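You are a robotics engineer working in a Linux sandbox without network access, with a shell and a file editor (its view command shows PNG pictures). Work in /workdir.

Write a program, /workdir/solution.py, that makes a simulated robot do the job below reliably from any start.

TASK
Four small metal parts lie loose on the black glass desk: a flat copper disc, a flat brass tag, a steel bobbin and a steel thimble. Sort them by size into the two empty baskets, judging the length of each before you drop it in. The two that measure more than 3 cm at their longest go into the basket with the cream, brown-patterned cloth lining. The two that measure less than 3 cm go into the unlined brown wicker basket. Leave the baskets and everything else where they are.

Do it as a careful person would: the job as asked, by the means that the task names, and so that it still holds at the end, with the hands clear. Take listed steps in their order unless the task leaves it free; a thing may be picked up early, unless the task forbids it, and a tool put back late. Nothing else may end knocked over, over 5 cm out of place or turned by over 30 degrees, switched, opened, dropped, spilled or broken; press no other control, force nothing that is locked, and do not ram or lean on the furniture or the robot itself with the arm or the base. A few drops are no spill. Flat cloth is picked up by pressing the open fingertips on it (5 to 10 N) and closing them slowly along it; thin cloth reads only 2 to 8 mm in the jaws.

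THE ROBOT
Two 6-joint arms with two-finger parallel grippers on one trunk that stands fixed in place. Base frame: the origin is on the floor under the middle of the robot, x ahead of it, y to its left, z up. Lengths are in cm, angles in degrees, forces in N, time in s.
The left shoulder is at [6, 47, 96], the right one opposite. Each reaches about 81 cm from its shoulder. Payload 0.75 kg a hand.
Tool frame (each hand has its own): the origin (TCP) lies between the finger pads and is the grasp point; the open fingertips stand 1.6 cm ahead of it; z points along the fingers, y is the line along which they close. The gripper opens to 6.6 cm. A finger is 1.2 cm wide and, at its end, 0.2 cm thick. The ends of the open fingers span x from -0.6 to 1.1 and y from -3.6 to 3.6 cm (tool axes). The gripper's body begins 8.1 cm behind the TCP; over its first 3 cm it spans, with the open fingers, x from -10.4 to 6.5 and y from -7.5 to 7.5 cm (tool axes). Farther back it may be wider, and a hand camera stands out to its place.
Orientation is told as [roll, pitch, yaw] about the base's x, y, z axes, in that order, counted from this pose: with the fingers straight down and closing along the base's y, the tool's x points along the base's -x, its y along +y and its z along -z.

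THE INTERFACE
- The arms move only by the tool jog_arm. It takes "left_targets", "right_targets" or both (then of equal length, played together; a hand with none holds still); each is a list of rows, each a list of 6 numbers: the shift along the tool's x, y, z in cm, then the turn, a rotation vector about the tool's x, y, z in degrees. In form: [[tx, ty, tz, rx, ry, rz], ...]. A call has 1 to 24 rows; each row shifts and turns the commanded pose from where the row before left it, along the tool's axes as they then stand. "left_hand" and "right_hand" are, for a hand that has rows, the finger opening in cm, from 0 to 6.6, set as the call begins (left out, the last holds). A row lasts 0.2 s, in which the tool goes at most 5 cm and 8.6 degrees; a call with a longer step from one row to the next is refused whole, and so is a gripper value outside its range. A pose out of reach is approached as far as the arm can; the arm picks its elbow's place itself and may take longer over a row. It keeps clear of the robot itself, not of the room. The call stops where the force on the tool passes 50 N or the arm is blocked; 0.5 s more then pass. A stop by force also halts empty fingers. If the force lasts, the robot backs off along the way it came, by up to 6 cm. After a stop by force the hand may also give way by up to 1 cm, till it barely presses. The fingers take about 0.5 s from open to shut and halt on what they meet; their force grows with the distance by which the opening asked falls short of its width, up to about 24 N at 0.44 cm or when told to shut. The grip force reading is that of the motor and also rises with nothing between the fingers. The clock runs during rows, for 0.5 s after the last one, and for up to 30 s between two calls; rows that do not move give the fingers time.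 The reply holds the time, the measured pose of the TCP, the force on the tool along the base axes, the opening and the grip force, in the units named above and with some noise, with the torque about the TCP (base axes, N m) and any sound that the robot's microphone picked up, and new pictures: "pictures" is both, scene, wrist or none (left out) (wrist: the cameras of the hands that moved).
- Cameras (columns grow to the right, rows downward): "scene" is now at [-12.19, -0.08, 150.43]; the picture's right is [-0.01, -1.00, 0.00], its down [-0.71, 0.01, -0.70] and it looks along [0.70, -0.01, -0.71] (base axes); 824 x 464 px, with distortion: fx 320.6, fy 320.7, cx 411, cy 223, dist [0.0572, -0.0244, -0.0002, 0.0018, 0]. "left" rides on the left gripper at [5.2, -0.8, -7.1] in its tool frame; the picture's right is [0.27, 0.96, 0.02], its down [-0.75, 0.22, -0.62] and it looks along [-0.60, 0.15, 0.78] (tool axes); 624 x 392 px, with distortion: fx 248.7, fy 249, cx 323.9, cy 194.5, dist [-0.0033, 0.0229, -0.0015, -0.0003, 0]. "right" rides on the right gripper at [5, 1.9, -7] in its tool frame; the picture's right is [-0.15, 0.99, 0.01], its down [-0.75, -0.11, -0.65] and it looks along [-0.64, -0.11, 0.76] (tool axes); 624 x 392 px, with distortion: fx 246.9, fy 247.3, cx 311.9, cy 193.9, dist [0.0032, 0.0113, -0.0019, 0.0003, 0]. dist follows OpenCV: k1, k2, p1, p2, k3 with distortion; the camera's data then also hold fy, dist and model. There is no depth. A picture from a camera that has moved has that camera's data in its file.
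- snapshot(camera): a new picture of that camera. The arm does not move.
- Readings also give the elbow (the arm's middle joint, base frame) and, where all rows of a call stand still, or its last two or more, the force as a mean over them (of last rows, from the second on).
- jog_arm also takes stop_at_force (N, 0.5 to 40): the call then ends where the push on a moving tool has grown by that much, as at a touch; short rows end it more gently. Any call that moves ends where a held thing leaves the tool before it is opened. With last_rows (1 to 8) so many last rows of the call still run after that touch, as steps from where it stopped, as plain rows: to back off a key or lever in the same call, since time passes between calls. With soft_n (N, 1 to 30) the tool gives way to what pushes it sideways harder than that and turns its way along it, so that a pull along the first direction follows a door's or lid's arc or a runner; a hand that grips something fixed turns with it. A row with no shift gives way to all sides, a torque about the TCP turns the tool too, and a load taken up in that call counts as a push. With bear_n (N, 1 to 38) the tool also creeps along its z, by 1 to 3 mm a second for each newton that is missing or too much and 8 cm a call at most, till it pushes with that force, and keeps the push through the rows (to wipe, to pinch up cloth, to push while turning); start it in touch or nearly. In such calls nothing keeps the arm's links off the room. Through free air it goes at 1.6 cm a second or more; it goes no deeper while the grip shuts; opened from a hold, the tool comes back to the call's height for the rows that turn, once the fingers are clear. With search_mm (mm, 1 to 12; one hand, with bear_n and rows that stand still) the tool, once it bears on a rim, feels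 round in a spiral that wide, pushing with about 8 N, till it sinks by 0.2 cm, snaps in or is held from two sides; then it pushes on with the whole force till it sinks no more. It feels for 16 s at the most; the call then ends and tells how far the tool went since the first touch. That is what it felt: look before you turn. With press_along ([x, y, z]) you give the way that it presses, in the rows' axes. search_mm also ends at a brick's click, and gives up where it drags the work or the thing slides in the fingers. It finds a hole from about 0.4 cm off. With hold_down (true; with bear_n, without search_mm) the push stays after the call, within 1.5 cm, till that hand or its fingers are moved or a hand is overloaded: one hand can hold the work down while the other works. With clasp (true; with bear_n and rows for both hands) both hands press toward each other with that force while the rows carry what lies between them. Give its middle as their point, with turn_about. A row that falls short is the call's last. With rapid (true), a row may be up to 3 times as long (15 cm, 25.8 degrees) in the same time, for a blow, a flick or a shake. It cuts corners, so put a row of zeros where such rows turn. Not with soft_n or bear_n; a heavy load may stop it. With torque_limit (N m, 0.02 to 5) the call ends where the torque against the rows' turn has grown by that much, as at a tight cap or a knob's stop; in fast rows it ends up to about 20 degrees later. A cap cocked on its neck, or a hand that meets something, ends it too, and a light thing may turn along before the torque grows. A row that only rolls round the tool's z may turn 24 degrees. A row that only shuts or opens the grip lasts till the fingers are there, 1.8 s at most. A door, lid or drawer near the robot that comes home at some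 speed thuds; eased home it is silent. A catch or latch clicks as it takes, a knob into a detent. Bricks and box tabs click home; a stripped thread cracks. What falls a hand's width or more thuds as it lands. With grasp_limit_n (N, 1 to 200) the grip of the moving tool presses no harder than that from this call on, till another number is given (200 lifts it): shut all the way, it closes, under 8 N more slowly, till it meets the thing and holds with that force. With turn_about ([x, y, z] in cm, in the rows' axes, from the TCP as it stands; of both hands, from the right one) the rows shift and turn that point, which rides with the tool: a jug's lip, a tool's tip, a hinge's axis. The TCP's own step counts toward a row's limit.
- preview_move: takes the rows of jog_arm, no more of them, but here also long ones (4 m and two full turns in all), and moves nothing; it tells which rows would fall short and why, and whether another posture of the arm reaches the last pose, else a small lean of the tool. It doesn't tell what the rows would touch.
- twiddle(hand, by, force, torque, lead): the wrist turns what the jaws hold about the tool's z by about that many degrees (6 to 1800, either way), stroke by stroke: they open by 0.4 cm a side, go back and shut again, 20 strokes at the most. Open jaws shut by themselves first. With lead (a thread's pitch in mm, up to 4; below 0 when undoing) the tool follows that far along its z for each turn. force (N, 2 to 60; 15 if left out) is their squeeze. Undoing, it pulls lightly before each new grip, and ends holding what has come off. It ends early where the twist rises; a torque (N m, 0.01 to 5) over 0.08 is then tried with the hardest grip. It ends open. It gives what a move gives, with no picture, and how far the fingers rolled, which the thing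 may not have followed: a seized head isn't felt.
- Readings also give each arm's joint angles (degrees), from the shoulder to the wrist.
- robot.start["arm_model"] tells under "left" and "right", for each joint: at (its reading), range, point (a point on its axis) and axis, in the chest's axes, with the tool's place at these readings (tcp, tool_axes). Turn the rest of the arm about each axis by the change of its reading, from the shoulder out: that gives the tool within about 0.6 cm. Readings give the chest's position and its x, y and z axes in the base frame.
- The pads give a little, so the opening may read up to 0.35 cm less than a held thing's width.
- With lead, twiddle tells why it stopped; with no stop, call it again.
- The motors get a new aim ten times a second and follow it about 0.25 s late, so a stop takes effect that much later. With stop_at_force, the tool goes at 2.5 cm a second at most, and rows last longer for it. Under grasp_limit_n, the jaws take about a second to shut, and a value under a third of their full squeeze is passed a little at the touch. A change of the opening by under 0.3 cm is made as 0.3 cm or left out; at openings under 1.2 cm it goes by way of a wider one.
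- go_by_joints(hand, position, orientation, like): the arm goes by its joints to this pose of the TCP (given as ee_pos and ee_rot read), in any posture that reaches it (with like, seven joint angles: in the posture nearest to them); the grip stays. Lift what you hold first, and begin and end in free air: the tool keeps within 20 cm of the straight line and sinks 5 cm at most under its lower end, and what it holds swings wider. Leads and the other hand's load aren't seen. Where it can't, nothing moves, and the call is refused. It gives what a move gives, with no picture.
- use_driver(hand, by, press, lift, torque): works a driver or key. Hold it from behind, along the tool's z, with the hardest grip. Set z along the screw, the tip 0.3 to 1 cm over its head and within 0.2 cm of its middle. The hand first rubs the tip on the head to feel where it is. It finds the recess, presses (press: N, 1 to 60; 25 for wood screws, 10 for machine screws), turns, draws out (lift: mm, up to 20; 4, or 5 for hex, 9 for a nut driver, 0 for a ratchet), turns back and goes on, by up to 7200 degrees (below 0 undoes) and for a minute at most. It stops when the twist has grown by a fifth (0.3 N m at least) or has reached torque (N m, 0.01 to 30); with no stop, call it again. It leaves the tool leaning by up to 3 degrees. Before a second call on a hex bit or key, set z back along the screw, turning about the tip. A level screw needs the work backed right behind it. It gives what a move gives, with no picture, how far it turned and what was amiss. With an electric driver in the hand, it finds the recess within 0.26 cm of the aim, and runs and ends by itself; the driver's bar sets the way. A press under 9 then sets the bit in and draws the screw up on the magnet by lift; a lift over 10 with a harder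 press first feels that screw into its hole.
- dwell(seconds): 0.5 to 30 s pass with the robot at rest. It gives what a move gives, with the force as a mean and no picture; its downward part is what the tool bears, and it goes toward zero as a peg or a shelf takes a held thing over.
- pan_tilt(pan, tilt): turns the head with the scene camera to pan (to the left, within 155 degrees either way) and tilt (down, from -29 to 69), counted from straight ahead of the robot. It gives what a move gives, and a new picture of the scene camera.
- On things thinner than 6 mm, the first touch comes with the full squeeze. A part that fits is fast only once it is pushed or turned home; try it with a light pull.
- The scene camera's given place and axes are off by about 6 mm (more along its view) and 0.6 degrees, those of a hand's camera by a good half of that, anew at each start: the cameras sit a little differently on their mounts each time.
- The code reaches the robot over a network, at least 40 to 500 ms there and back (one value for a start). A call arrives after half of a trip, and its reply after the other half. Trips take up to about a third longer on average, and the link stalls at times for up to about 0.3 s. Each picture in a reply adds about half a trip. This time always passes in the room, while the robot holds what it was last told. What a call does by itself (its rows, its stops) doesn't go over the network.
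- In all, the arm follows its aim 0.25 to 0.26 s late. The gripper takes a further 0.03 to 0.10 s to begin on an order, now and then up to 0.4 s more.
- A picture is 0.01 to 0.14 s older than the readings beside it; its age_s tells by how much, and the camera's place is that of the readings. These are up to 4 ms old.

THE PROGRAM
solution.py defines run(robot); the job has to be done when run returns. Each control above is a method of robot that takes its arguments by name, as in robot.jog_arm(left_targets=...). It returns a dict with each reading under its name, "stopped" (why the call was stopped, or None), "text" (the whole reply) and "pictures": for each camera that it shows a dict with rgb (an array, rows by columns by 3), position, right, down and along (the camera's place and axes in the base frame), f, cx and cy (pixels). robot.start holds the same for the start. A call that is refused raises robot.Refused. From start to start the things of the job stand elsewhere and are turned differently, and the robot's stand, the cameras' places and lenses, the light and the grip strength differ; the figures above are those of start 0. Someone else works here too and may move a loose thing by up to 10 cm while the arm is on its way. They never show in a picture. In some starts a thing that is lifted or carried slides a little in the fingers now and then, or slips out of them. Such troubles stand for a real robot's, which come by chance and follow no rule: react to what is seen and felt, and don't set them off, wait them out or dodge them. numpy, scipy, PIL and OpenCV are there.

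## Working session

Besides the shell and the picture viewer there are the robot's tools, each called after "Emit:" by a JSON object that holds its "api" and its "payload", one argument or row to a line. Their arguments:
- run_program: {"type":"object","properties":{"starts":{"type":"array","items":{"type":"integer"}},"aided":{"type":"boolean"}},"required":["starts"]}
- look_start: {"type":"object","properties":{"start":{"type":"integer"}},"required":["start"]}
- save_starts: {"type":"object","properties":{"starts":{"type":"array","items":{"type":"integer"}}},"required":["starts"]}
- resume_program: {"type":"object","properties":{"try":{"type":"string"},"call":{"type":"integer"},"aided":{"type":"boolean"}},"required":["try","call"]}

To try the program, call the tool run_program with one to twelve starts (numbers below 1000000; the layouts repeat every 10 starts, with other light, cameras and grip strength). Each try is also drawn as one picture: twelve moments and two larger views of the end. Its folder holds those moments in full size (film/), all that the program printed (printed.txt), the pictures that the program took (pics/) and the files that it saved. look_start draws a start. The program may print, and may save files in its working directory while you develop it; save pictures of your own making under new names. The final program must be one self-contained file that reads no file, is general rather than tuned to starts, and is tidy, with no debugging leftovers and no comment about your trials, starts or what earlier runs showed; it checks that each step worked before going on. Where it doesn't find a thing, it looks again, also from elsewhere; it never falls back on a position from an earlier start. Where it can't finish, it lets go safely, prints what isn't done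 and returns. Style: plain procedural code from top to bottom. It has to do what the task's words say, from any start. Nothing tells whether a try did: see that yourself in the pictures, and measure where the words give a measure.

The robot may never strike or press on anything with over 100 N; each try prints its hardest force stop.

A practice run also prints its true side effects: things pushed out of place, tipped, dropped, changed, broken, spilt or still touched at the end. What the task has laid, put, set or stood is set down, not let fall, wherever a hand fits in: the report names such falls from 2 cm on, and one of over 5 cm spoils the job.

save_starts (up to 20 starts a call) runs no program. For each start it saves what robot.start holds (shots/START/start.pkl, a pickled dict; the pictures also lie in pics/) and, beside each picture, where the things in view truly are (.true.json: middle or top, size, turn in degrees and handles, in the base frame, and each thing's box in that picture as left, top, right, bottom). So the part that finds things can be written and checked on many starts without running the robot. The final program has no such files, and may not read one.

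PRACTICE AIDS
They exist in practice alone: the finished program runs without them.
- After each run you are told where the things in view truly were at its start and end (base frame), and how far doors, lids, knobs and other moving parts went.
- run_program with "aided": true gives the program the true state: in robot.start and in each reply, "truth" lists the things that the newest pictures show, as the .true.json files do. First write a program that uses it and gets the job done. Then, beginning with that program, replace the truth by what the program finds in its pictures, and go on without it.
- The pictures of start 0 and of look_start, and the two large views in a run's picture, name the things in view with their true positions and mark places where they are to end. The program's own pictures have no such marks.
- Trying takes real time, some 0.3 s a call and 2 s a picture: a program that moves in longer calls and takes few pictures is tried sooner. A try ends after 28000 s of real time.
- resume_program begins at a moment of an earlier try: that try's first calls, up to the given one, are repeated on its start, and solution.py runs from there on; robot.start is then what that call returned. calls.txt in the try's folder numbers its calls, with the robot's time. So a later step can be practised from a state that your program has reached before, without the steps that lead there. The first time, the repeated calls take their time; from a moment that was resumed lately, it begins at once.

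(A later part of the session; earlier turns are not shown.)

```bash
cd /workdir; sed -n 1,520p dev/main.py
```

```text
"""Sort four small metal parts by their measured length into two baskets.

The head camera finds the baskets and suggests where parts lie. A hand camera then measures each
part from above, and the same pictures reveal the errors of that arm's joint readings. A part that
lies out of reach of the hand that serves its basket is first set down where both hands reach it.
Lengths are in cm and angles in radians. A pose is a TCP position p and a matrix R of tool axes.
"""
from types import SimpleNamespace

import cv2
import numpy as np
from scipy.optimize import differential_evolution, least_squares, minimize
from scipy.spatial.transform import Rotation

LENGTH_LIMIT = 3.0
PARTS_PER_BASKET = 2
TRIES_PER_PLACE = 4
ROUNDS = 20
BASKETS = {
    "lined": SimpleNamespace(half=np.array([10.6, 9.1]), height=8.6, corner=4.3, rim=1.5),
    "wicker": SimpleNamespace(half=np.array([12.1, 9.6]), height=11.6, corner=4.0, rim=1.3),
}
USUAL_DESK_HEIGHT = 78.0  # a first guess, refined by the hand cameras and by touch
TRAVEL_HEIGHT = 19.0  # of the TCP over the desk, clear of both baskets
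UNSEEN = -1000.0  # the pixel place of a point that a lens cannot see

DEGREE = np.pi / 180
UP = np.array([0.0, 0.0, 1.0])
FINGERS_DOWN = np.diag([-1.0, 1.0, -1.0])
SHOULDERS = {"left": np.array([6.0, 47.0, 96.0]), "right": np.array([6.0, -47.0, 96.0])}
UPPER_ARM, FOREARM, WRIST_TO_TCP = 30.6, 30.0, 20.0
PLANNED_REACH, FULL_REACH = 59.0, 60.1  # from the shoulder to the wrist

# Usual errors: of the joint readings from the shoulder out, and of the head camera's place and axes.
JOINT_ERRORS = np.array([1, 1, 1.5, 3, 3, 3]) * DEGREE
USUAL_ERRORS = {"left": JOINT_ERRORS, "right": JOINT_ERRORS, "head": np.r_[0.5, 0.5, 0.9, [0.6 * DEGREE] * 3]}

# The hand in tool axes. FINGER: z, least x, greatest x, thickness. HAND_BOXES: x, y and z ranges.
FINGER = np.array([[-6.5, -2.2, 2.7, 2.8], [-5.0, -2.1, 2.6, 2.3], [-3.6, -2.0, 1.9, 1.8],
                   [-2.3, -1.55, 1.6, 1.5], [-1.0, -1.1, 1.35, 1.1], [0.3, -0.6, 1.07, 0.7],
                   [1.6, -0.1, 0.79, 0.25]])
TIP = np.array([0.35, 0.0, 1.6])
FINGER_EDGES = np.array([[[0.79, 3.27, 1.6], [-0.1, 3.27, 1.6]],
                         [[-0.1, 3.27, 1.6], [-1.82, 3.76, -3.0]],
                         [[0.79, 3.43, 1.6], [1.56, 3.72, -2.0]]])
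HAND_BOXES = np.array([[[-3.2, 2.2], [-7.5, 7.5], [-10.8, -8.1]],
                       [[3.5, 6.6], [-2.8, 2.8], [-10.0, -7.2]],
                       [[-10.8, -3.0], [-2.7, 2.7], [-14.5, -10.4]],
                       [[-3.6, 3.2], [-3.0, 3.0], [-23.0, -11.0]]])


class StepFailed(Exception):
    """A step did not work; the desk has to be looked at again."""


# ---------------------------------------------------------------- geometry

def length(v):
    return np.linalg.norm(v, axis=-1)


def unit(v):
    return v / length(v)[..., None]


def excess(value, limit):
    return np.maximum(value - limit, 0)


def turn2(angle):
    return np.array([[np.cos(angle), np.sin(angle)], [-np.sin(angle), np.cos(angle)]])


def compass(count):
    """Level directions, evenly spread."""
    return turn2(np.arange(count) * 2 * np.pi / count)[0].T


def forearm(hand, p, z):
    """The forearm's direction and the wrist's distance from the shoulder, for fingers along z."""
    wrist = p - WRIST_TO_TCP * z - SHOULDERS[hand]
    d = length(wrist)[..., None]
    fold = np.arccos(np.clip((d * d + FOREARM ** 2 - UPPER_ARM ** 2) / (2 * d * FOREARM), -1, 1))
    slope = np.arcsin(wrist[..., 2:] / d) - fold
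    return unit(wrist * [1, 1, 0]) * np.cos(slope) + UP * np.sin(slope), d[..., 0]


def wrist_roll(hand, p, R):
    hinge = np.cross(forearm(hand, p, R[..., 2])[0], R[..., 2])
    return np.arctan2((hinge * R[..., 0]).sum(-1), (hinge * R[..., 1]).sum(-1))


def rolled_axes(hand, p, z, roll):
    hinge = unit(np.cross(forearm(hand, p, z)[0], z))
    y = hinge * np.cos(roll) + np.cross(z, hinge) * np.sin(roll)
    return np.stack([np.cross(y, z), y, z], -1)


def leaning_axes(yaw, pitch, tilt):
    """Tool axes; pitch leans the hand about its closing line, tilt takes that line out of level."""
    angles = np.stack(np.broadcast_arrays(yaw, tilt, pitch), -1)
    return Rotation.from_euler("ZXY", angles).as_matrix() @ FINGERS_DOWN


def within_reach(hand, p, z, reach=PLANNED_REACH):
    """The place p, drawn level towards the shoulder as far as the arm's length demands."""
    wrist = p - WRIST_TO_TCP * z - SHOULDERS[hand]
    excess = length(wrist[..., :2]) - np.sqrt(reach ** 2 - wrist[..., 2] ** 2)
    return p - unit(wrist * [1, 1, 0]) * np.maximum(excess, 0)[..., None]


def corrected(hand, p, R, errors):
    """Where a pose that is read as p, R truly is, if the joints are off by these angles."""
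    z = R[..., 2]
    wrist, along = p - WRIST_TO_TCP * z, forearm(hand, p, z)[0]
    side = unit(np.cross(UP, along))
    joints = [(UP, SHOULDERS[hand]), (side, SHOULDERS[hand]), (side, wrist - FOREARM * along),
              (along, wrist), (unit(np.cross(along, z)), wrist), (z, wrist)]
    turn = sum(error * axis for error, (axis, _) in zip(errors, joints))
    shift = sum(error * np.cross(axis, p - pivot) for error, (axis, pivot) in zip(errors, joints))
    return p + shift, Rotation.from_rotvec(turn).as_matrix() @ R


def fingertips(opening):
    return np.array([(x, side * opening / 2, FINGER[-1, 0]) for x in FINGER[-1, 1:3] for side in (-1, 1)])


def tip_drop(R, opening):
    """How far the lowest corner of the fingertips lies under the TCP."""
    return -(R[..., 2, :] @ fingertips(opening).T).min(-1)


def hand_points(opening):
    """Points along the edges of the fingers and of the hand's body, in tool axes."""
    points = [(x, side * (opening / 2 + thickness), z)
              for z, *ends, thickness in FINGER for x in ends for side in (-1, 0, 1)]
    for box in HAND_BOXES:
        ticks = [np.linspace(low, high, int((high - low) / 2) + 2) for low, high in box]
        grid = np.stack(np.meshgrid(*ticks), -1).reshape(-1, 3)
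        points.extend(grid[(grid[..., None] == box).sum((1, 2)) >= 2])
    return np.array(points)


def rim_distance(basket, xy):
    """Level distance from the outer edge of a basket's rim, negative inside it."""
    shape = BASKETS[basket.kind]
    q = np.abs((xy - basket.xy) @ turn2(basket.yaw).T) - (shape.half - shape.corner) * basket.size
    return corner_distance(q[..., 0], q[..., 1]) - shape.corner * basket.size


def corner_distance(u, v):
    """Signed distance from the quadrant where both u and v are negative."""
    return np.hypot(np.maximum(u, 0), np.maximum(v, 0)) + np.minimum(np.maximum(u, v), 0)


def rim_height(job, basket):
    return job.desk + BASKETS[basket.kind].height * basket.size


def clearance(job, points, others=()):
    """The least gap between a set of points and the baskets' walls or the other parts."""
    xy, z = points[..., :2], points[..., 2]
    gaps = [corner_distance(length(xy - other.xy) - other.length / 2, z - job.desk - 2 * other.middle)
            for other in others]
    for basket in job.baskets.values():
        outside, over = rim_distance(basket, xy), z - rim_height(job, basket)
        inside = -outside - BASKETS[basket.kind].rim + 0.17 * np.minimum(over, 0)
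        gaps.append(corner_distance(np.maximum(outside, inside), over))
    return np.min(gaps, axis=(0, -1))


# ---------------------------------------------------------------- moving

def read_pose(reply, hand):
    turn = Rotation.from_euler("xyz", reply[hand + "_ee_rot"], degrees=True)
    return np.array(reply[hand + "_ee_pos"], float), turn.as_matrix() @ FINGERS_DOWN


def true_pose(job, hand):
    return corrected(hand, *read_pose(job.reply, hand), job.errors[hand])


def opening_of(job, hand):
    return job.reply[hand + "_gripper_width"]


def jog(job, hand, rows, **options):
    try:
        job.reply = job.robot.jog_arm(**{hand + "_targets": np.array(rows).tolist()}, **options)
    except job.robot.Refused as refusal:
        raise StepFailed(str(refusal)) from refusal
    if job.reply["stopped"]:
        job.aims[hand] = read_pose(job.reply, hand)
        raise StepFailed(job.reply["stopped"])


def command(job, hand, goal, axes, step=3.0, pictures="none"):
    """Take the commanded pose straight to a goal, rolling the wrist the way its range allows."""
    start, start_axes = job.aims[hand]
    rolls = wrist_roll(hand, start, start_axes), wrist_roll(hand, goal, axes)
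    count = int(length(goal - start) / step) + 1
    while True:
        rows, poses = [], [job.aims[hand]]
        for t in np.arange(1, count + 1) / count:
            p, R = poses[-1]
            z = unit(start_axes[:, 2] * (1 - t) + axes[:, 2] * t)
            q = within_reach(hand, start * (1 - t) + goal * t, z, FULL_REACH)
            Q = rolled_axes(hand, q, z, rolls[0] * (1 - t) + rolls[1] * t)
            rows.append(np.r_[R.T @ (q - p), Rotation.from_matrix(R.T @ Q).as_rotvec(degrees=True)])
            poses.append((q, Q))
        if length(np.array(rows)[:, 3:]).max() < 8.3 or count > 200:
            break
        count += 1 + count // 8
    for first in range(0, count, 23):
        last = min(first + 23, count)
        jog(job, hand, rows[first:last] + [np.zeros(6)], pictures=pictures if last == count else "none")
        job.aims[hand] = poses[last]


def go(job, hand, p, R, **options):
    """Move to a true pose, give or take the joints' friction."""
    p = within_reach(hand, p, R[:, 2])
    command(job, hand, *corrected(hand, p, R, -job.errors[hand]), **options)


def steer(job, hand, p, R, **options):
    """Move by what is missing to a true pose, which makes up for the joints' friction."""
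    p = within_reach(hand, p, R[:, 2], FULL_REACH - 0.5)
    (now, axes), (aim, aim_axes) = true_pose(job, hand), job.aims[hand]
    command(job, hand, aim + p - now, aim_axes @ axes.T @ R, step=1.5, **options)


def set_opening(job, hand, opening):
    jog(job, hand, np.zeros((3, 6)), **{hand + "_hand": float(np.clip(opening, 0, 6.6))})
    return opening_of(job, hand)


def travelling(job, p):
    return np.r_[p[:2], job.desk + TRAVEL_HEIGHT]


def rise(job, hand, height=TRAVEL_HEIGHT):
    """Go straight up until the TCP is this high over the desk."""
    p, R = true_pose(job, hand)
    missing = job.desk + height - p[2]
    if missing > 2.5:
        go(job, hand, p + UP * missing / 2, R, step=1.2)
        go(job, hand, p + UP * missing, R, step=2.0)


def park(job, hand):
    """Raise the hand and put it beside its shoulder, out of the head camera's way."""
    p = SHOULDERS[hand] + [17, 17 * np.sign(SHOULDERS[hand][1]), 19]
    if length(job.aims[hand][0] - p) > 2:
        rise(job, hand)
        command(job, hand, p, rolled_axes(hand, p, -UP, 0.0), step=4.5)


def touch_down(job, hand, p, R):
    """Lower the hand to the pose p, R and on in short steps until it stalls; tell how high over p."""
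    steer(job, hand, p + UP * 2.8, R)
    steer(job, hand, p + UP * 1.2, R)
    stalls = 0
    while True:
        before, axes = true_pose(job, hand)
        sideways = 0.6 * (p - before)[:2] * (before[2] - p[2] > 0.4 and not stalls)
        steer(job, hand, before + np.r_[sideways, -0.3], axes)
        z = true_pose(job, hand)[0][2]
        stalls = stalls + 1 if before[2] - z < 0.1 else 0
        if stalls >= (1 if z - p[2] < 0.25 else 2):
            return z - p[2]
        if z < p[2] - 2.0 or job.aims[hand][0][2] < p[2] - 5.0:
            raise StepFailed("the fingers did not meet the desk")


# ---------------------------------------------------------------- pictures

def view_of(picture):
    return SimpleNamespace(
        rgb=np.asarray(picture["rgb"], np.float32), position=np.array(picture["position"], float),
        axes=np.array([picture["right"], picture["down"], picture["along"]], float).T,
        focus=np.array([picture["f"], picture.get("fy", picture["f"])]),
        centre=np.array([picture["cx"], picture["cy"]]), distortion=picture.get("dist", [0] * 5))


def head_camera(position, axes, errors):
    return position + axes @ errors[:3], axes @ Rotation.from_rotvec(errors[3:]).as_matrix()


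def head_view(job, reply):
    """A head picture, placed by the present estimate of that camera's errors."""
    view = view_of(reply["pictures"]["scene"])
    view.reading = view.position, view.axes
    view.position, view.axes = head_camera(*view.reading, job.errors["head"])
    return view


def hand_view(job, hand, reply):
    """A hand picture, placed by the present estimate of the camera's mount and the joint errors."""
    view = view_of(reply["pictures"][hand])
    view.hand, view.opening, view.reading = hand, reply[hand + "_gripper_width"], read_pose(reply, hand)
    p, view.tool = corrected(hand, *view.reading, job.errors[hand])
    view.position = p + view.tool @ job.mounts[hand]
    view.axes = view.tool @ view.reading[1].T @ view.axes
    return view


def at_height(origin, ray, z):
    """Where a ray passes the height z."""
    return origin[..., :2] + ray[..., :2] * (z - origin[..., 2:]) / ray[..., 2:]


def project(view, points):
    c = (points - view.position) @ view.axes
    depth = np.maximum(c[..., 2], 0.5 * length(c))
    x, y = c[..., 0] / depth, c[..., 1] / depth
    k1, k2, p1, p2, k3 = view.distortion
    r = x * x + y * y
    gain = 1 + r * (k1 + r * (k2 + r * k3))
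    bent = np.stack([x * gain + 2 * p1 * x * y + p2 * (r + 2 * x * x),
                     y * gain + 2 * p2 * x * y + p1 * (r + 2 * y * y)], -1)
    return np.where((c[..., 2] < depth)[..., None], UNSEEN, view.centre + view.focus * bent)


def sample(image, pixels):
    flat = pixels.reshape(-1, pixels.shape[-2], 2).astype(np.float32)
    return cv2.remap(image, flat, None, cv2.INTER_LINEAR).reshape(pixels.shape[:-1] + image.shape[2:])


def blurred(image, sigma):
    return cv2.GaussianBlur(image, (0, 0), sigma)


def level_grid(low, high, z, per_cm):
    x, y = np.meshgrid(np.arange(low[0], high[0], 1 / per_cm), np.arange(low[1], high[1], 1 / per_cm))
    return np.dstack([x, y, np.full_like(x, z)])


def shifted(image, by):
    return sample(image, level_grid((0, 0), image.shape[1::-1], 0, 1)[..., :2] + by)


def maximise(score, start, steps):
    simplex = np.vstack([start, start + np.diag(steps)])
    best = minimize(lambda x: -score(x), start, method="Nelder-Mead",
                    options=dict(initial_simplex=simplex, xatol=0.003, fatol=0.001))
    return best.x, -best.fun


def edge_directions(rgb, sigma):
    """For each pixel, the direction of the edge there as a vector of twice its angle."""
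    image = blurred(np.sqrt(rgb + 4), sigma) * sigma / 8
    gx, gy = cv2.Sobel(image, -1, 1, 0), cv2.Sobel(image, -1, 0, 1)
    peak = cv2.dilate((gx * gx + gy * gy).sum(-1), np.ones((int(4 * sigma + 1),) * 2, np.uint8)) + 0.01
    return np.dstack([(gy * gy - gx * gx).sum(-1) / peak, -2 * (gx * gy).sum(-1) / peak])


def fit_camera_mount(job, hand):
    """Place a hand's camera in tool axes by where all its pictures so far show the open fingers' edges."""
    p, R = read_pose(job.reply, hand)
    view = view_of(job.reply["pictures"][hand])
    view.position, view.axes = R.T @ (view.position - p), R.T @ view.axes
    job.finger_pictures[hand] += np.array([edge_directions(view.rgb, sigma) for sigma in (2.5, 1.2)])
    coarse, fine = job.finger_pictures[hand]
    edges = np.vstack([FINGER_EDGES, FINGER_EDGES * [1, -1, 1]])
    points = np.linspace(edges[:, 0], edges[:, 1], 12)
    dx, dy = unit(project(view, points[2:]) - project(view, points[:-2])).reshape(-1, 2).T
    wanted, points = np.c_[dx * dx - dy * dy, 2 * dx * dy], points[1:-1].reshape(-1, 3)

    def agreement(shift, image=fine):
        return (sample(image, project(view, points - shift[..., None, :])) * wanted).sum(-1).mean(-1)

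    shifts = np.mgrid[-0.9:0.91:0.1, -0.9:0.91:0.1, -1.8:1.81:0.2].reshape(3, -1).T @ view.axes.T
    shift, _ = maximise(agreement, shifts[agreement(shifts, coarse).argmax()], [0.08] * 3)
    job.mounts[hand] = view.position + shift


def look(job, hand, p, R):
    """Take a picture from a pose, with the fingers open."""
    go(job, hand, p, R, pictures="wrist")
    fit_camera_mount(job, hand)
    return job.reply


def in_sight(job, view, points):
    """Which points lie in a hand camera's picture and not behind its fingers."""
    pixels = project(view, points)
    seen = ((pixels > 2) & (pixels < np.array(view.rgb.shape[1::-1]) - 3)).all(-1)
    rays, camera = (points - view.position) @ view.tool, job.mounts[view.hand]
    for z in np.arange(1.7, -6.5, -0.2):
        least, greatest, thickness = (np.interp(z, FINGER[:, 0], column) for column in FINGER.T[1:])
        at = camera + rays * (z - camera[2]) / np.maximum(rays[..., 2:], 0.01)
        depth = np.abs(at[..., 1]) - view.opening / 2
        seen &= ((at[..., 0] < least - 0.1) | (at[..., 0] > greatest + 0.1)
                 | (depth < -0.1) | (depth > thickness + 0.1))
    return seen


def basket_gap(job, view, points):
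    """How closely the lines of sight to points on the desk pass a basket; negative behind one."""
    gaps = []
    for basket in job.baskets.values():
        at_rim = (rim_height(job, basket) - job.desk) / (view.position[2] - job.desk)
        for share in np.linspace(0, 1, 5):
            passing = points + (view.position - points) * at_rim * share
            gaps.append(rim_distance(basket, passing[..., :2]) + 2.0 * (1 - share))
    return np.min(gaps, axis=0)


# ---------------------------------------------------------------- finding the baskets

def rim_line(kind, yaw, size, count):
    """Points along the middle of a rim, about the basket's centre, and their outward normals."""
    shape = BASKETS[kind]
    angles = (np.arange(count) + 0.5) * 2 * np.pi / count
    around = np.c_[np.cos(angles), np.sin(angles)]
    around = around / np.abs(around).max(1, keepdims=True) * shape.half
    core = np.clip(around, shape.corner - shape.half, shape.half - shape.corner)
    normals = unit(around - core)
    return size * (core + normals * (shape.corner - shape.rim / 2)) @ turn2(yaw), normals @ turn2(yaw)


def has_colour_of(kind, rgb):
    red, green, blue = np.moveaxis(rgb, -1, 0)
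    if kind == "lined":
        return (red > 90) & (red > green - 15) & (green > blue - 15) & (blue > 0.22 * red)
    return (red > 1.25 * green) & (red > 1.8 * blue) & (blue < 60)


def rim_likeness(inner, top, outer, facing):
    """A rim is brighter than the wall under it, which shows outside where the wall faces the camera."""
    inner, outer = np.sqrt(top) - np.sqrt(inner), np.sqrt(top) - np.sqrt(outer)
    far = 0.7 * np.tanh(inner.mean(-1)) + 0.3 * np.tanh(np.abs(outer).mean(-1))
    near = 0.7 * np.tanh(outer.mean(-1)) + 0.3 * np.tanh(inner.mean(-1))
    return far + (near - far) * np.clip(0.5 + 2 * facing, 0, 1)


def rim_quality(job, view, basket):
    line, normals = rim_line(basket.kind, basket.yaw, basket.size, 120)
    across = basket.xy + line + normals * np.array([-1.3, 0, 1.3])[:, None, None]
    pixels = project(view, np.dstack([across, np.full((3, 120), rim_height(job, basket) - 0.3)]))
    facing = (unit(view.position[:2] - across[1]) * normals).sum(-1)
    return rim_likeness(*sample(view.rgb, pixels), facing).mean()


def find_basket(job, view, kind):
    """The best match for a basket's rim and colour in a head picture, anywhere near the arms."""
    grid = level_grid((20, -105), (105, 105), job.desk + BASKETS[kind].height, 2)
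    plan = sample(blurred(view.rgb, 0.7), project(view, grid))
    coloured = np.minimum(cv2.blur(has_colour_of(kind, plan).astype(np.float32), (27, 27)) / 0.8, 1)
    to_camera = unit(view.position[:2] - grid[..., :2] + 1e-6)
    likeness = [np.pad(rim_likeness(shifted(plan, -3 * n), plan, shifted(plan, 3 * n), to_camera @ n), 40)
                for n in compass(16)]
    rows, columns = coloured.shape
    guesses = []
    for size in (0.92, 0.96, 1.0, 1.04, 1.08):
        for yaw in np.arange(0, 180, 4) * DEGREE:
            line, normals = rim_line(kind, yaw, size, 60)
            headings = np.round(np.arctan2(normals[:, 1], normals[:, 0]) * 8 / np.pi).astype(int) % 16
            votes = coloured * sum(likeness[k][j:j + rows, i:i + columns]
                                   for k, (i, j) in zip(headings, np.round(2 * line + 40).astype(int)))
            guesses.append((votes.max(), *grid.reshape(-1, 3)[votes.argmax(), :2], yaw, size))

    def basket_at(x, quality=0.0):
        return SimpleNamespace(kind=kind, xy=x[:2], yaw=x[2], size=x[3], quality=quality)

    fits = [maximise(lambda x: rim_quality(job, view, basket_at(x)), np.array(guess[1:]), [0.3, 0.3, 0.03, 0.02])
            for guess in sorted(guesses)[-4:]]
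    return basket_at(*max(fits, key=lambda fit: fit[1]))


def texture(rgb):
    """A picture's fine pattern, freed of brightness and contrast."""
    shade = np.log(blurred(rgb.mean(-1), 0.8) + 15)
    shade -= blurred(shade, 3)
    return shade / np.sqrt(blurred(shade ** 2, 3) + 0.001)


def basket_top(job, basket):
    return np.r_[basket.xy, rim_height(job, basket)]


def locate_baskets(job):
    """Find both baskets with the head camera, turning the head if need be, and note how they look."""
    pan, tilt = job.robot.start["head pan, tilt"]
    for aside, lower in ((0, 0), (0, 10), (25, 0), (-25, 0), (55, 0), (-55, 0)):
        job.overview = job.robot.pan_tilt(pan=pan + aside, tilt=min(tilt + lower, 69))
        view = head_view(job, job.overview)
        found = {kind: find_basket(job, view, kind) for kind in BASKETS}
        apart = length(found["lined"].xy - found["wicker"].xy) > 16
        if apart and min(basket.quality for basket in found.values()) > 0.65:
            break
    else:
        raise StepFailed("the two baskets were not found")
    grid = level_grid((-16, -16), (16, 16), 0, 2)
    for basket in found.values():
        basket.ray = (basket_top(job, basket) - view.position) @ view.axes
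        basket.patch = grid[rim_distance(basket, basket.xy + grid[..., :2]) < 0.5]
        basket.pattern = sample(texture(view.rgb), project(view, basket_top(job, basket) + basket.patch))
    job.baskets = found


def arm_shadow(view, reply):
    """The pixels of a head picture that the robot's own arms cover."""
    shadow = np.zeros(view.rgb.shape[:2], np.float32)
    joint = 4.5 * unit(np.delete(np.mgrid[-1:2, -1:2, -1:2].reshape(3, -1).T, 13, axis=0))
    for hand, shoulder in SHOULDERS.items():
        p, R = read_pose(reply, hand)
        elbow, wrist = joint + reply[hand + "_elbow"], joint + p - WRIST_TO_TCP * R[:, 2]
        for link in (np.r_[joint + shoulder, elbow], np.r_[elbow, wrist], p + hand_points(6.6) @ R.T):
            pixels = project(view, link).astype(np.int32)
            if (pixels > UNSEEN).any():
                cv2.fillConvexPoly(shadow, cv2.convexHull(pixels[pixels[:, 0] > UNSEEN]), 1)
    return shadow


def follow_baskets(job):
    """Find the baskets' patterns in the last reply's head picture; break off if one has been moved."""
    view = head_view(job, job.reply)
    free = 1 - arm_shadow(view, job.reply)
```

```bash
cd /workdir; sed -n 521,1100p dev/main.py
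```

```text
    image = np.dstack([texture(view.rgb) * free, free])
    shifts = level_grid((-12, -12), (12, 12), 0, 2.5).reshape(-1, 3)
    for basket in job.baskets.values():
        tops = basket_top(job, basket) + shifts
        seen = sample(image, project(view, tops[:, None] + basket.patch))
        match = seen[..., 0] @ basket.pattern / ((seen[..., 1] + 0.1) @ basket.pattern ** 2)
        if match.max() > max(0.5, match[length(shifts) < 1].max() + 0.1):
            basket.xy, basket.ray = tops[match.argmax(), :2], (tops[match.argmax()] - view.position) @ view.axes
            raise StepFailed(f"the {basket.kind} basket has been moved")


# ---------------------------------------------------------------- finding and measuring the parts

def survey_desk(job):
    """From the head picture: specks that may be parts, boldest first, and a grid of places on the glass."""
    view = head_view(job, job.overview)
    grid = level_grid((24, -105), (85, 105), job.desk + 0.4, 4)
    xy, pixels = grid[..., :2], project(view, grid)
    middle = np.mean([basket.xy for basket in job.baskets.values()], axis=0)
    near = (length(xy - middle) < 55) & (np.min([length(xy - s[:2]) for s in SHOULDERS.values()], axis=0) < 80)
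    shown = (sample(np.ones(view.rgb.shape[:2], np.float32), pixels) > 0.9) & (basket_gap(job, view, grid) > 0.3)
    plan = blurred(sample(view.rgb, pixels), 1.6)
    ground = cv2.medianBlur(plan.round().astype(np.uint8), 33).astype(np.float32)
    glass = shown & (np.ptp(ground, axis=-1) < 28 + 0.2 * ground.max(-1))
    shade = np.log(plan + 15)
    contrast = length(shade - np.log(ground + 15))
    all_round = np.sort([length(shade - shifted(shade, 13.6 * n)) for n in compass(16)], axis=0)[1]
    clarity = blurred(np.minimum(all_round, contrast) * shown * np.where(glass, 1, 0.3), 1.6)
    peaks = near & (clarity > 0.28) & (clarity == cv2.dilate(clarity, np.ones((17, 17), np.uint8)))
    order = np.argsort(-blurred(clarity, 6)[peaks])
    margins = cv2.distanceTransform(np.pad(glass, 1).astype(np.uint8), cv2.DIST_L2, 5)[1:-1, 1:-1] / 4
    places = (glass & near)[::6, ::6]
    return SimpleNamespace(specks=xy[peaks][order], clear_specks=xy[peaks][order][clarity[peaks][order] > 0.5],
                           middle=middle, places=xy[::6, ::6][places], margins=margins[::6, ::6][places])


def convex_blobs(image, per_cm):
    """Contours of bright convex patches of a small part's area, each with a rank for its boldness."""
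    shade = np.log(blurred(image, 1.0) + 10)
    for level in np.arange(3.3, 5.55, 0.06):
        for contour in cv2.findContours((shade > level).astype(np.uint8), cv2.RETR_LIST, cv2.CHAIN_APPROX_NONE)[0]:
            area = -cv2.contourArea(contour, oriented=True)
            if 1.4 < area / per_cm ** 2 < 24 and area > 0.85 * cv2.contourArea(cv2.convexHull(contour)):
                edge = contour[:, 0]
                outward = unit(edge - edge.mean(0) + 1e-6) * 0.15 * per_cm
                contrast = np.percentile(sample(shade, edge - outward) - sample(shade, edge + outward), 25)
                if contrast > 0.18 and 2 < edge.min() and edge.max() < len(image) - 4:
                    yield contrast * area ** 0.75, edge


def outlines(job, view, centre, half):
    """Shapes near a place on the desk that a hand picture shows whole: bright, or brass or copper red."""
    per_cm, z = 16, job.desk + 0.6
    grid = level_grid(centre - half, centre + half, z, per_cm)
    plan = sample(view.rgb, project(view, grid))
    blobs = list(convex_blobs(plan.max(-1), per_cm))
    blobs += [(rank / 4, edge) for rank, edge in convex_blobs(excess(plan[..., 0], plan[..., 2]) + 15, per_cm)]
    shapes = []
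    for _, edge in sorted(blobs, key=lambda blob: -blob[0]):
        border = grid[edge[:, 1], edge[:, 0]]
        xy, sides, angle = cv2.minAreaRect(border[:, :2].astype(np.float32))
        if min(sides) > 1.2 and max(sides) < 7.5 and all(length(shape.xy - xy) > 1.6 for shape in shapes):
            shapes.append(SimpleNamespace(
                xy=np.array(xy), length=max(sides), width=min(sides), border=border,
                yaw=(angle + 90 * (sides[1] > sides[0])) * DEGREE, middle=0.25 if max(sides) > LENGTH_LIMIT else 1.1,
                reading=view.reading, ray=(np.r_[xy, z] - view.position) @ view.tool))
    return [shape for shape in shapes
            if in_sight(job, view, shape.border).all() and basket_gap(job, view, shape.border).mean() > -0.5]


def head_sighting(job, part):
    """The head camera's reading and its ray to the best match for a measured part, or None."""
    view = head_view(job, job.overview)
    grid = level_grid(part.xy - 8.5, part.xy + 8.51, job.desk + part.middle, 8)
    plan = np.sqrt(sample(view.rgb, project(view, grid)) + 10)
    q = np.abs(level_grid((-5, -5), (5.01, 5.01), 0, 8)[..., :2] @ turn2(part.yaw).T)
    distance = corner_distance(q[..., 0] - (part.length - part.width) / 2, q[..., 1]) - part.width / 2
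    body, window = np.clip(0.5 - distance / 0.6, 0, 1), 1.0 * (distance < 1.2)
    body = (body - body.sum() / window.sum()) * window

    def filtered(image, kernel):
        return cv2.filter2D(image, -1, kernel)[40:-40, 40:-40]

    spread = (filtered(plan ** 2, window) - filtered(plan, window) ** 2 / window.sum()).sum(-1)
    match = (filtered(plan, body) ** 2).sum(-1) / (body ** 2).sum() / (spread + 0.5 * window.sum())
    best = grid[40:-40, 40:-40].reshape(-1, 3)[match.argmax()]
    if match.max() < 0.45 or np.abs(best[:2] - part.xy).max() > 3.4:
        return None
    return view.reading, (best - view.position) @ view.axes


def sighted_places(job, part, errors, desk):
    """Where each hand picture of a part puts it, and how far off that may be."""
    p, R = (np.array(column) for column in zip(*[shape.reading for shape in part.shapes]))
    p, R = corrected(part.hand, p, R, errors[part.hand])
    cameras = p + R @ job.mounts[part.hand]
    rays = np.einsum("nij,nj->ni", R, [shape.ray for shape in part.shapes])
    doubts = np.hypot(0.004 * (cameras[:, 2] - desk), 0.4 * part.middle * length(rays[:, :2]) / rays[:, 2])
    return at_height(cameras, rays, desk + part.middle), doubts


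def calibrate(job):
    """Fit the robot's errors and the desk's height to all sightings and touches, and place things anew."""
    def unpack(x):
        errors = {name: usual * share for (name, usual), share in zip(USUAL_ERRORS.items(), x[1:].reshape(3, 6))}
        return errors, USUAL_DESK_HEIGHT + x[0]

    def misfits(x):
        errors, desk = unpack(x)
        terms, middles = [x], []
        for part in job.parts:
            weight = 1.0 if part is job.parts[-1] else 0.5
            places, doubts = sighted_places(job, part, errors, desk)
            middles.append(np.average(places, 0, doubts ** -2))
            terms.append((weight * (places - middles[-1]) / doubts[:, None]).ravel())
            p, R = part.shapes[-1].reading
            terms.append(weight * (corrected(part.hand, p, R, errors[part.hand])[0] - p) / 0.6)
            if part.same_as_last:
                terms.append((middles[-1] - middles[-2]) / 0.2)
            if part.from_head:
                position, axes = head_camera(*part.from_head[0], errors["head"])
                seen_at = at_height(position, axes @ part.from_head[1], desk + part.middle)
                terms.append((seen_at - middles[-1]) / (0.7 * part.middle))
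        for hand, reading, opening in job.touches:
            p, R = corrected(hand, *reading, errors[hand])
            terms.append([(p[2] - tip_drop(R, opening) - desk) / 0.12])
        return np.concatenate(terms)

    job.errors, job.desk = unpack(least_squares(misfits, np.zeros(19), loss="soft_l1", f_scale=2.0, ftol=1e-4).x)
    places, doubts = sighted_places(job, job.parts[-1], job.errors, job.desk)
    job.parts[-1].xy = np.average(places, 0, doubts ** -2 * 2.0 ** np.arange(len(places)))
    view = head_view(job, job.overview)
    for basket in job.baskets.values():
        basket.xy = at_height(view.position, view.axes @ basket.ray, rim_height(job, basket))


def sight(job, part, tolerance):
    """Look for a part in the hand picture of the last reply, and note the sighting."""
    view = hand_view(job, part.hand, job.reply)
    for shape in sorted(outlines(job, view, part.xy, 7.0), key=lambda shape: length(shape.xy - part.xy)):
        if length(shape.xy - part.xy) < tolerance and abs(shape.width - part.width) < 0.9:
            part.shapes.append(shape)
            return True
    return False


def take_size(part, shape):
    part.length, part.width, part.yaw, part.middle = shape.length, shape.width, shape.yaw, shape.middle
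    part.basket = "lined" if part.length > LENGTH_LIMIT else "wicker"


def setbacks_at(job, xy):
    return sum(length(xy - place) < 2.0 for place in job.setbacks)


def measure(job, hand, shape):
    """See a shape from both sides and from close above. A true part keeps its place; a reflection does not."""
    part = SimpleNamespace(hand=hand, xy=shape.xy, width=shape.width, shapes=[shape])
    p, R = plan_look(job, hand, shape.xy)
    ahead, aside = unit(R.T[:2] * [1, 1, 0])
    high, replies = travelling(job, p), []
    for place, tolerance in ((high - 4 * ahead + 3.5 * aside, 1.6), (high - 3.5 * aside, 1.6), (p, 2.2)):
        if place is p:
            go(job, hand, high, R, pictures="scene")
            follow_baskets(job)
        replies.append(look(job, hand, place, R))
        sight(job, part, tolerance)
        if len(part.shapes) < len(replies):
            return None
    take_size(part, part.shapes[-1])
    part.from_head = head_sighting(job, part)
    part.same_as_last = any(last.hand != hand and length(last.xy - part.xy) < 3.5 for last in job.untouched)
    job.parts.append(part)
    job.untouched = [part]
    calibrate(job)
    seen = [shape for reply in replies for shape in outlines(job, hand_view(job, hand, reply), part.xy, 11.0)]
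    part.others = [shape for shape in seen if length(shape.xy - part.xy) > 1.5]
    for shape in seen:
        if length(shape.xy - part.xy) < 0.5:
            take_size(part, shape)
    return part


def inspect(job, hand, xy):
    """Look down on a place with one hand; give the part that lies nearest to it, or None."""
    park(job, "left" if hand == "right" else "right")
    rise(job, hand)
    p, R = plan_look(job, hand, xy)
    shapes = outlines(job, hand_view(job, hand, look(job, hand, travelling(job, p), R)), xy, 13.0)
    shapes = [shape for shape in shapes if setbacks_at(job, shape.xy) < TRIES_PER_PLACE]
    for shape in sorted(shapes, key=lambda shape: length(shape.xy - xy))[:2]:
        rise(job, hand)
        part = measure(job, hand, shape)
        if part:
            return part
    return None


def find_part(job):
    """The next part on the desk. All of the glass is searched as long as one is unaccounted for."""
    locate_baskets(job)
    survey = job.survey = survey_desk(job)
    places = [(xy, 0.0) for xy in job.leads]
    places += [(xy, 2.5) for xy in sorted(survey.clear_specks[:5], key=lambda xy: setbacks_at(job, xy))]
    if min(job.put.values()) < PARTS_PER_BASKET:
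        places += [(xy, 4.0) for xy in survey.specks[:10]]
        places += [(xy, 8.0) for xy in sorted(survey.places, key=lambda xy: length(xy - survey.middle))]
    job.leads = []
    for xy, spacing in places:
        if all(length(xy - empty) >= spacing for empty in job.empty_places):
            part = inspect(job, min(SHOULDERS, key=lambda hand: length(xy - SHOULDERS[hand][:2])), xy)
            if part:
                return part
            job.empty_places.append(xy)
    return None


# ---------------------------------------------------------------- choosing poses

def cheapest(cost, bounds):
    best = differential_evolution(lambda x: cost(*x), bounds, popsize=40, maxiter=12 * len(bounds), seed=0,
                                  tol=0, atol=0.02, polish=False, vectorized=True, updating="deferred")
    return best.x, best.fun


def strain(job, hand, p, R):
    """A cost for poses near the limits of the arm, or far round from where its wrist now is."""
    along, distance = forearm(hand, p, R[..., 2])
    bend, roll = np.arccos((along * R[..., 2]).sum(-1)) / DEGREE, wrist_roll(hand, p, R) / DEGREE
    return (30 * excess(distance, PLANNED_REACH) + 0.1 * excess(distance, PLANNED_REACH - 3)
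            + excess(np.abs(roll), 160) + excess(bend, 116) + excess(25, bend)
            + np.abs(roll - wrist_roll(hand, *job.aims[hand]) / DEGREE) / 900)


def room(job, hand, p, R, points, others=()):
    """The least gap round the hand at a pose and on the way straight down to it."""
    offsets = points @ np.swapaxes(R, -1, -2)
    gaps = [clearance(job, within_reach(hand, p + UP * lift, R[..., 2])[..., None, :] + offsets, others)
            for lift in (0, 8)]
    body = p[..., None, :] + offsets[..., points[:, 2] < -6, :]
    gaps.append((body[..., 2] - job.desk).min(-1))
    gaps.append((body[..., 0] - SHOULDERS[hand][0]).min(-1) - 10)
    return np.min(gaps, axis=0)


def plan_look(job, hand, xy):
    """A pose, as low as is safe, whose camera looks straight down on xy between the fingertips."""
    points = hand_points(6.6)
    for basket in job.baskets.values():
        xy = xy + unit(xy - basket.xy) * excess(4, rim_distance(basket, xy))

    def pose(yaw, pitch, height):
        R = leaning_axes(yaw, pitch, np.arcsin(job.mounts[hand][1] / 10))
        return (np.r_[xy, 0] - R @ job.mounts[hand]) * [1, 1, 0] + np.multiply.outer(job.desk + height, UP), R

    def cost(yaw, pitch, height):
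        wanted, R = pose(yaw, pitch, height)
        p = within_reach(hand, wanted, R[..., 2])
        return (length(wanted - p) + strain(job, hand, p, R) + pitch / DEGREE / 20 + height / 5
                + 3 * excess(4.0, room(job, hand, p, R, points)))

    bounds = [(-np.pi, np.pi), (24 * DEGREE, 42 * DEGREE), (7.5, TRAVEL_HEIGHT)]
    p, R = pose(*cheapest(cost, bounds)[0])
    return within_reach(hand, p, R[:, 2]), R


def grip_position(job, part, R, xy):
    """The TCP's place that puts the fingertips on the desk and the pads' middle on a part at xy."""
    z = np.linspace(-0.6, 1.6, 23)
    x = np.linspace(np.interp(z, FINGER[:, 0], FINGER[:, 1]), np.interp(z, FINGER[:, 0], FINGER[:, 2]), 9)
    pad = np.c_[x.ravel(), np.zeros(x.size), np.tile(z, 9)]
    heights = R[..., 2, :] @ pad.T
    weights = excess(part.middle + 0.2, heights - heights.min(-1, keepdims=True))
    middle = np.einsum("...ij,...j->...i", R, weights @ pad / weights.sum(-1, keepdims=True))
    return (np.r_[xy, 0] - middle) * [1, 1, 0] + np.multiply.outer(job.desk + tip_drop(R, part.width + 2), UP)


def plan_grasp(job, hand, part):
    """The roomiest upright grasp: level for a flat part, and across the width of an oblong one."""
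    points = hand_points(part.width + 2)
    flat, oblong = part.length > LENGTH_LIMIT, part.length > 1.3 * part.width

    def cost(yaw, pitch, tilt):
        R = leaning_axes(yaw, pitch, tilt)
        p = grip_position(job, part, R, part.xy)
        sight_line = unit(p + UP * 4 + R @ job.mounts[hand] - np.r_[part.xy, job.desk])
        return (strain(job, hand, p, R) + 1.5 * excess(3.0, room(job, hand, p, R, points, part.others)) ** 2
                + (pitch / DEGREE / (18 if flat else 30)) ** 2 + (tilt / DEGREE / 10) ** 2
                + (np.arccos(sight_line[..., 2]) / DEGREE / 40) ** 2 + 100 * oblong * np.sin(yaw - part.yaw) ** 2)

    most_tilt = 0 if flat else 20 * DEGREE
    angles, price = cheapest(cost, [(-np.pi, np.pi), (-50 * DEGREE, 50 * DEGREE), (-most_tilt, most_tilt)])
    R = leaning_axes(*angles)
    p = grip_position(job, part, R, part.xy)
    gap = room(job, hand, p, R, points, part.others)
    possible = gap > -0.8 and length(within_reach(hand, p, R[:, 2]) - p) < 0.5
    return SimpleNamespace(hand=hand, R=R, angles=angles, gap=gap, price=price if possible else np.inf)


def plan_release(job, hand, basket, points):
    """The lowest pose with the fingertips well inside a basket and the hand clear of it, or None."""
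    def pose(x, y, height, yaw, pitch, tilt):
        R = leaning_axes(yaw, pitch, tilt)
        return np.stack([basket.xy[0] + x, basket.xy[1] + y, job.desk + height], -1) - R @ TIP, R

    def cost(x, y, height, yaw, pitch, tilt):
        p, R = pose(x, y, height, yaw, pitch, tilt)
        gap = room(job, hand, p, R, points)
        return (strain(job, hand, p, R) + height + 8 * excess(1.6, gap) + 0.5 * excess(3.5, gap)
                + 8 * excess(rim_distance(basket, (p + R @ TIP)[..., :2]), -4.5)
                + (pitch / DEGREE / 40) ** 2 + (tilt / DEGREE / 20) ** 2)

    top = rim_height(job, basket) - job.desk + 4
    p, R = pose(*cheapest(cost, [(-9, 9), (-9, 9), (1.5, top), (-np.pi, np.pi),
                                 (-50 * DEGREE, 50 * DEGREE), (-25 * DEGREE, 25 * DEGREE)])[0])
    p = within_reach(hand, p, R[:, 2])
    inside = rim_distance(basket, (p + R @ TIP)[:2]) < -3.5
    return (p, R) if inside and room(job, hand, p, R, points) > 0.8 else None


def plan_set_down(job, part, grasp):
    """A pose that stands a held part on free glass, as it stood before, where both hands reach it."""
    places, hand = job.survey.places, grasp.hand
    costs = 2 * excess(8, job.survey.margins) + 0.05 * length(places - part.xy)
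    costs += sum(excess(length(places - shoulder[:2]), 59) for shoulder in SHOULDERS.values())
    costs += sum(excess(9, rim_distance(basket, places)) for basket in job.baskets.values())
    costs += sum(2 * excess(7, length(places - taken)) for taken in [*job.survey.clear_specks, *job.setbacks])
    xy, points = places[costs.argmin()], hand_points(part.width + 2)

    def pose(yaw):
        R = leaning_axes(yaw, *grasp.angles[1:])
        return grip_position(job, part, R, xy), R

    def cost(yaw):
        return strain(job, hand, *pose(yaw)) + excess(4.0, room(job, hand, *pose(yaw), points))

    return xy, *pose(*cheapest(cost, [(-np.pi, np.pi)])[0])


# ---------------------------------------------------------------- handling a part

def choose_route(job, part):
    """The hand that picks a part up, and the one that can let it go lowest in its basket."""
    grasps = {hand: plan_grasp(job, hand, part).price for hand in SHOULDERS}
    releases = {hand: plan_release(job, hand, job.baskets[part.basket], hand_points(part.width + 2))
                for hand in SHOULDERS}
    routes = [(grasps[first] + release[0][2] + 3 * (first != last), first, last)
              for first in SHOULDERS for last, release in releases.items() if release]
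    if not routes:
        raise StepFailed(f"the {part.basket} basket is out of reach")
    return min(routes)[1:]


def still_there(job, part):
    """Refine a part's place by the last hand picture. False if it should show there and does not."""
    view = hand_view(job, part.hand, job.reply)
    border = part.shapes[-1].border
    steepness = unit(view.position - border.mean(0))[2]
    if steepness < (0.6 if part.length > LENGTH_LIMIT else 0.85):
        return True
    if sight(job, part, 1.2):
        calibrate(job)
        return True
    return not (in_sight(job, view, border) & (basket_gap(job, view, border) > 0.5)).all()


def pick_up(job, part, grasp):
    """Come down on a part under the camera's eye, touch the desk and pinch the part."""
    hand, R = grasp.hand, grasp.R
    if grasp.price == np.inf:
        raise StepFailed("no hand can get at the part")
    rise(job, hand)
    go(job, hand, travelling(job, grip_position(job, part, R, part.xy)), R)
    set_opening(job, hand, part.width + 2)
    for move, lift in ((go, 15.0), (go, 8.0), (steer, 3.5)):
        move(job, hand, grip_position(job, part, R, part.xy) + UP * lift, R, pictures="both")
        follow_baskets(job)
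        if not still_there(job, part) and not setbacks_at(job, part.xy):
            raise StepFailed("the part no longer shows where it was")
    job.untouched = []
    if touch_down(job, hand, grip_position(job, part, R, part.xy), R) > (0.8 if job.touches else 1.5):
        raise StepFailed("the fingers met something above the desk")
    touch = hand, read_pose(job.reply, hand), opening_of(job, hand)
    if abs(set_opening(job, hand, 0) - part.width + 0.2) > 0.9:
        set_opening(job, hand, max(opening_of(job, hand), part.width) + 1)
        raise StepFailed("the fingers did not close on the part")
    job.touches.append(touch)
    calibrate(job)


def holding(job, hand):
    return opening_of(job, hand) > 0.15 and job.reply[hand + "_finger_force"] > 5


def let_go(job, hand):
    """Open, rise a little and make sure that the fingers are empty."""
    p, R = true_pose(job, hand)
    opening = opening_of(job, hand) + 1.8
    for lift in (4.5, 5.5, 6.5):
        set_opening(job, hand, opening)
        go(job, hand, p + UP * lift, R, step=1.2)
        steer(job, hand, p + UP * lift, R)
        if set_opening(job, hand, 0) < 0.15:
            return
    raise StepFailed("the part stays between the fingers")


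def put_in_basket(job, part, grasp):
    """Carry the held part over its basket, lower it as far as the hand fits in, and let go."""
    hand, basket = grasp.hand, job.baskets[part.basket]
    ring = np.pad(compass(12) * [part.length / 2, part.width / 2] @ turn2(part.yaw), ((0, 0), (0, 1)))
    release = plan_release(job, hand, basket, np.r_[hand_points(part.width + 2), TIP + ring @ grasp.R])
    if not release:
        raise StepFailed(f"the {part.basket} basket is out of reach")
    p, R = release
    rise(job, hand)
    go(job, hand, travelling(job, p), R, step=2.5)
    for move, z in ((steer, rim_height(job, basket) + 4), (steer, p[2] + 2.5)):
        move(job, hand, np.r_[p[:2], z], R, pictures="scene")
        follow_baskets(job)
    steer(job, hand, p, R)
    if not holding(job, hand):
        raise StepFailed("the part has left the fingers")
    let_go(job, hand)
    job.put[part.basket] += 1


def put_on_desk(job, part, grasp):
    """Stand the held part where both hands reach it."""
    hand = grasp.hand
    xy, p, R = plan_set_down(job, part, grasp)
    rise(job, hand)
    go(job, hand, travelling(job, p), R, step=2.5)
    go(job, hand, p + UP * 12, R, step=2.0, pictures="scene")
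    follow_baskets(job)
    go(job, hand, p + UP * 5, R, step=2.0)
    if touch_down(job, hand, p, R) > 0.8:
        job.setbacks.append(xy)
        raise StepFailed("the fingers met something above the desk")
    job.leads = [xy]
    let_go(job, hand)


def deliver(job, part, grasp, to_basket):
    """Put the held part into its basket, or else on the desk. Note where it went if it slips out."""
    hand, basket = grasp.hand, job.baskets[part.basket]
    for put in [put_in_basket] * (3 if to_basket else 0) + [put_on_desk] * 3:
        try:
            return put(job, part, grasp)
        except StepFailed as failure:
            print(f"Carrying was broken off: {failure}.")
            if not holding(job, hand):
                break
    else:
        set_opening(job, hand, part.width + 2)
    p, R = true_pose(job, hand)
    tip = p + R @ TIP
    if rim_distance(basket, tip[:2]) > -3.5:
        job.leads, job.empty_places = [tip[:2]], []
    elif tip[2] < rim_height(job, basket):
        job.put[part.basket] += 1
    else:
        job.slipped_in[part.basket] += 1
        job.empty_places = []


def sort_part(job, part):
    """Take a measured part to its basket, or to where the other hand can take it on."""
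    try:
        hand, last_hand = choose_route(job, part)
        if hand != part.hand:
            again = inspect(job, hand, part.xy)
            if not again or not again.same_as_last:
                raise StepFailed("the part no longer shows where it was")
            part = again
        print(f"A part measures {part.length:.1f} cm, so it belongs in the {part.basket} basket.")
        grasp = plan_grasp(job, hand, part)
        pick_up(job, part, grasp)
    except StepFailed:
        job.setbacks.append(part.xy)
        raise
    deliver(job, part, grasp, hand == last_hand)


def run(robot):
    job = SimpleNamespace(
        robot=robot, reply=robot.start, aims={hand: read_pose(robot.start, hand) for hand in SHOULDERS},
        desk=USUAL_DESK_HEIGHT, errors={name: np.zeros(6) for name in USUAL_ERRORS},
        mounts={}, finger_pictures=dict.fromkeys(SHOULDERS, 0), parts=[], untouched=[], touches=[],
        leads=[], empty_places=[], setbacks=[], put=dict.fromkeys(BASKETS, 0), slipped_in=dict.fromkeys(BASKETS, 0))
    for hand in SHOULDERS:
        fit_camera_mount(job, hand)
    searches_left = 2
    for _ in range(ROUNDS):
        try:
            for hand in SHOULDERS:
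                park(job, hand)
                if opening_of(job, hand) < 6.3:
                    set_opening(job, hand, 6.6)
            part = find_part(job)
            if part:
                sort_part(job, part)
                continue
        except StepFailed as failure:
            print(f"Looking again: {failure}.")
            continue
        searches_left -= 1
        job.empty_places = []
        if not searches_left or all(job.put[kind] + job.slipped_in[kind] >= PARTS_PER_BASKET for kind in BASKETS):
            break
    for hand in SHOULDERS:
        park(job, hand)
    for kind, count in job.put.items():
        if count + job.slipped_in[kind] < PARTS_PER_BASKET:
            print(f"Not done: only {count} of {PARTS_PER_BASKET} parts are known to be in the {kind} basket.")
```

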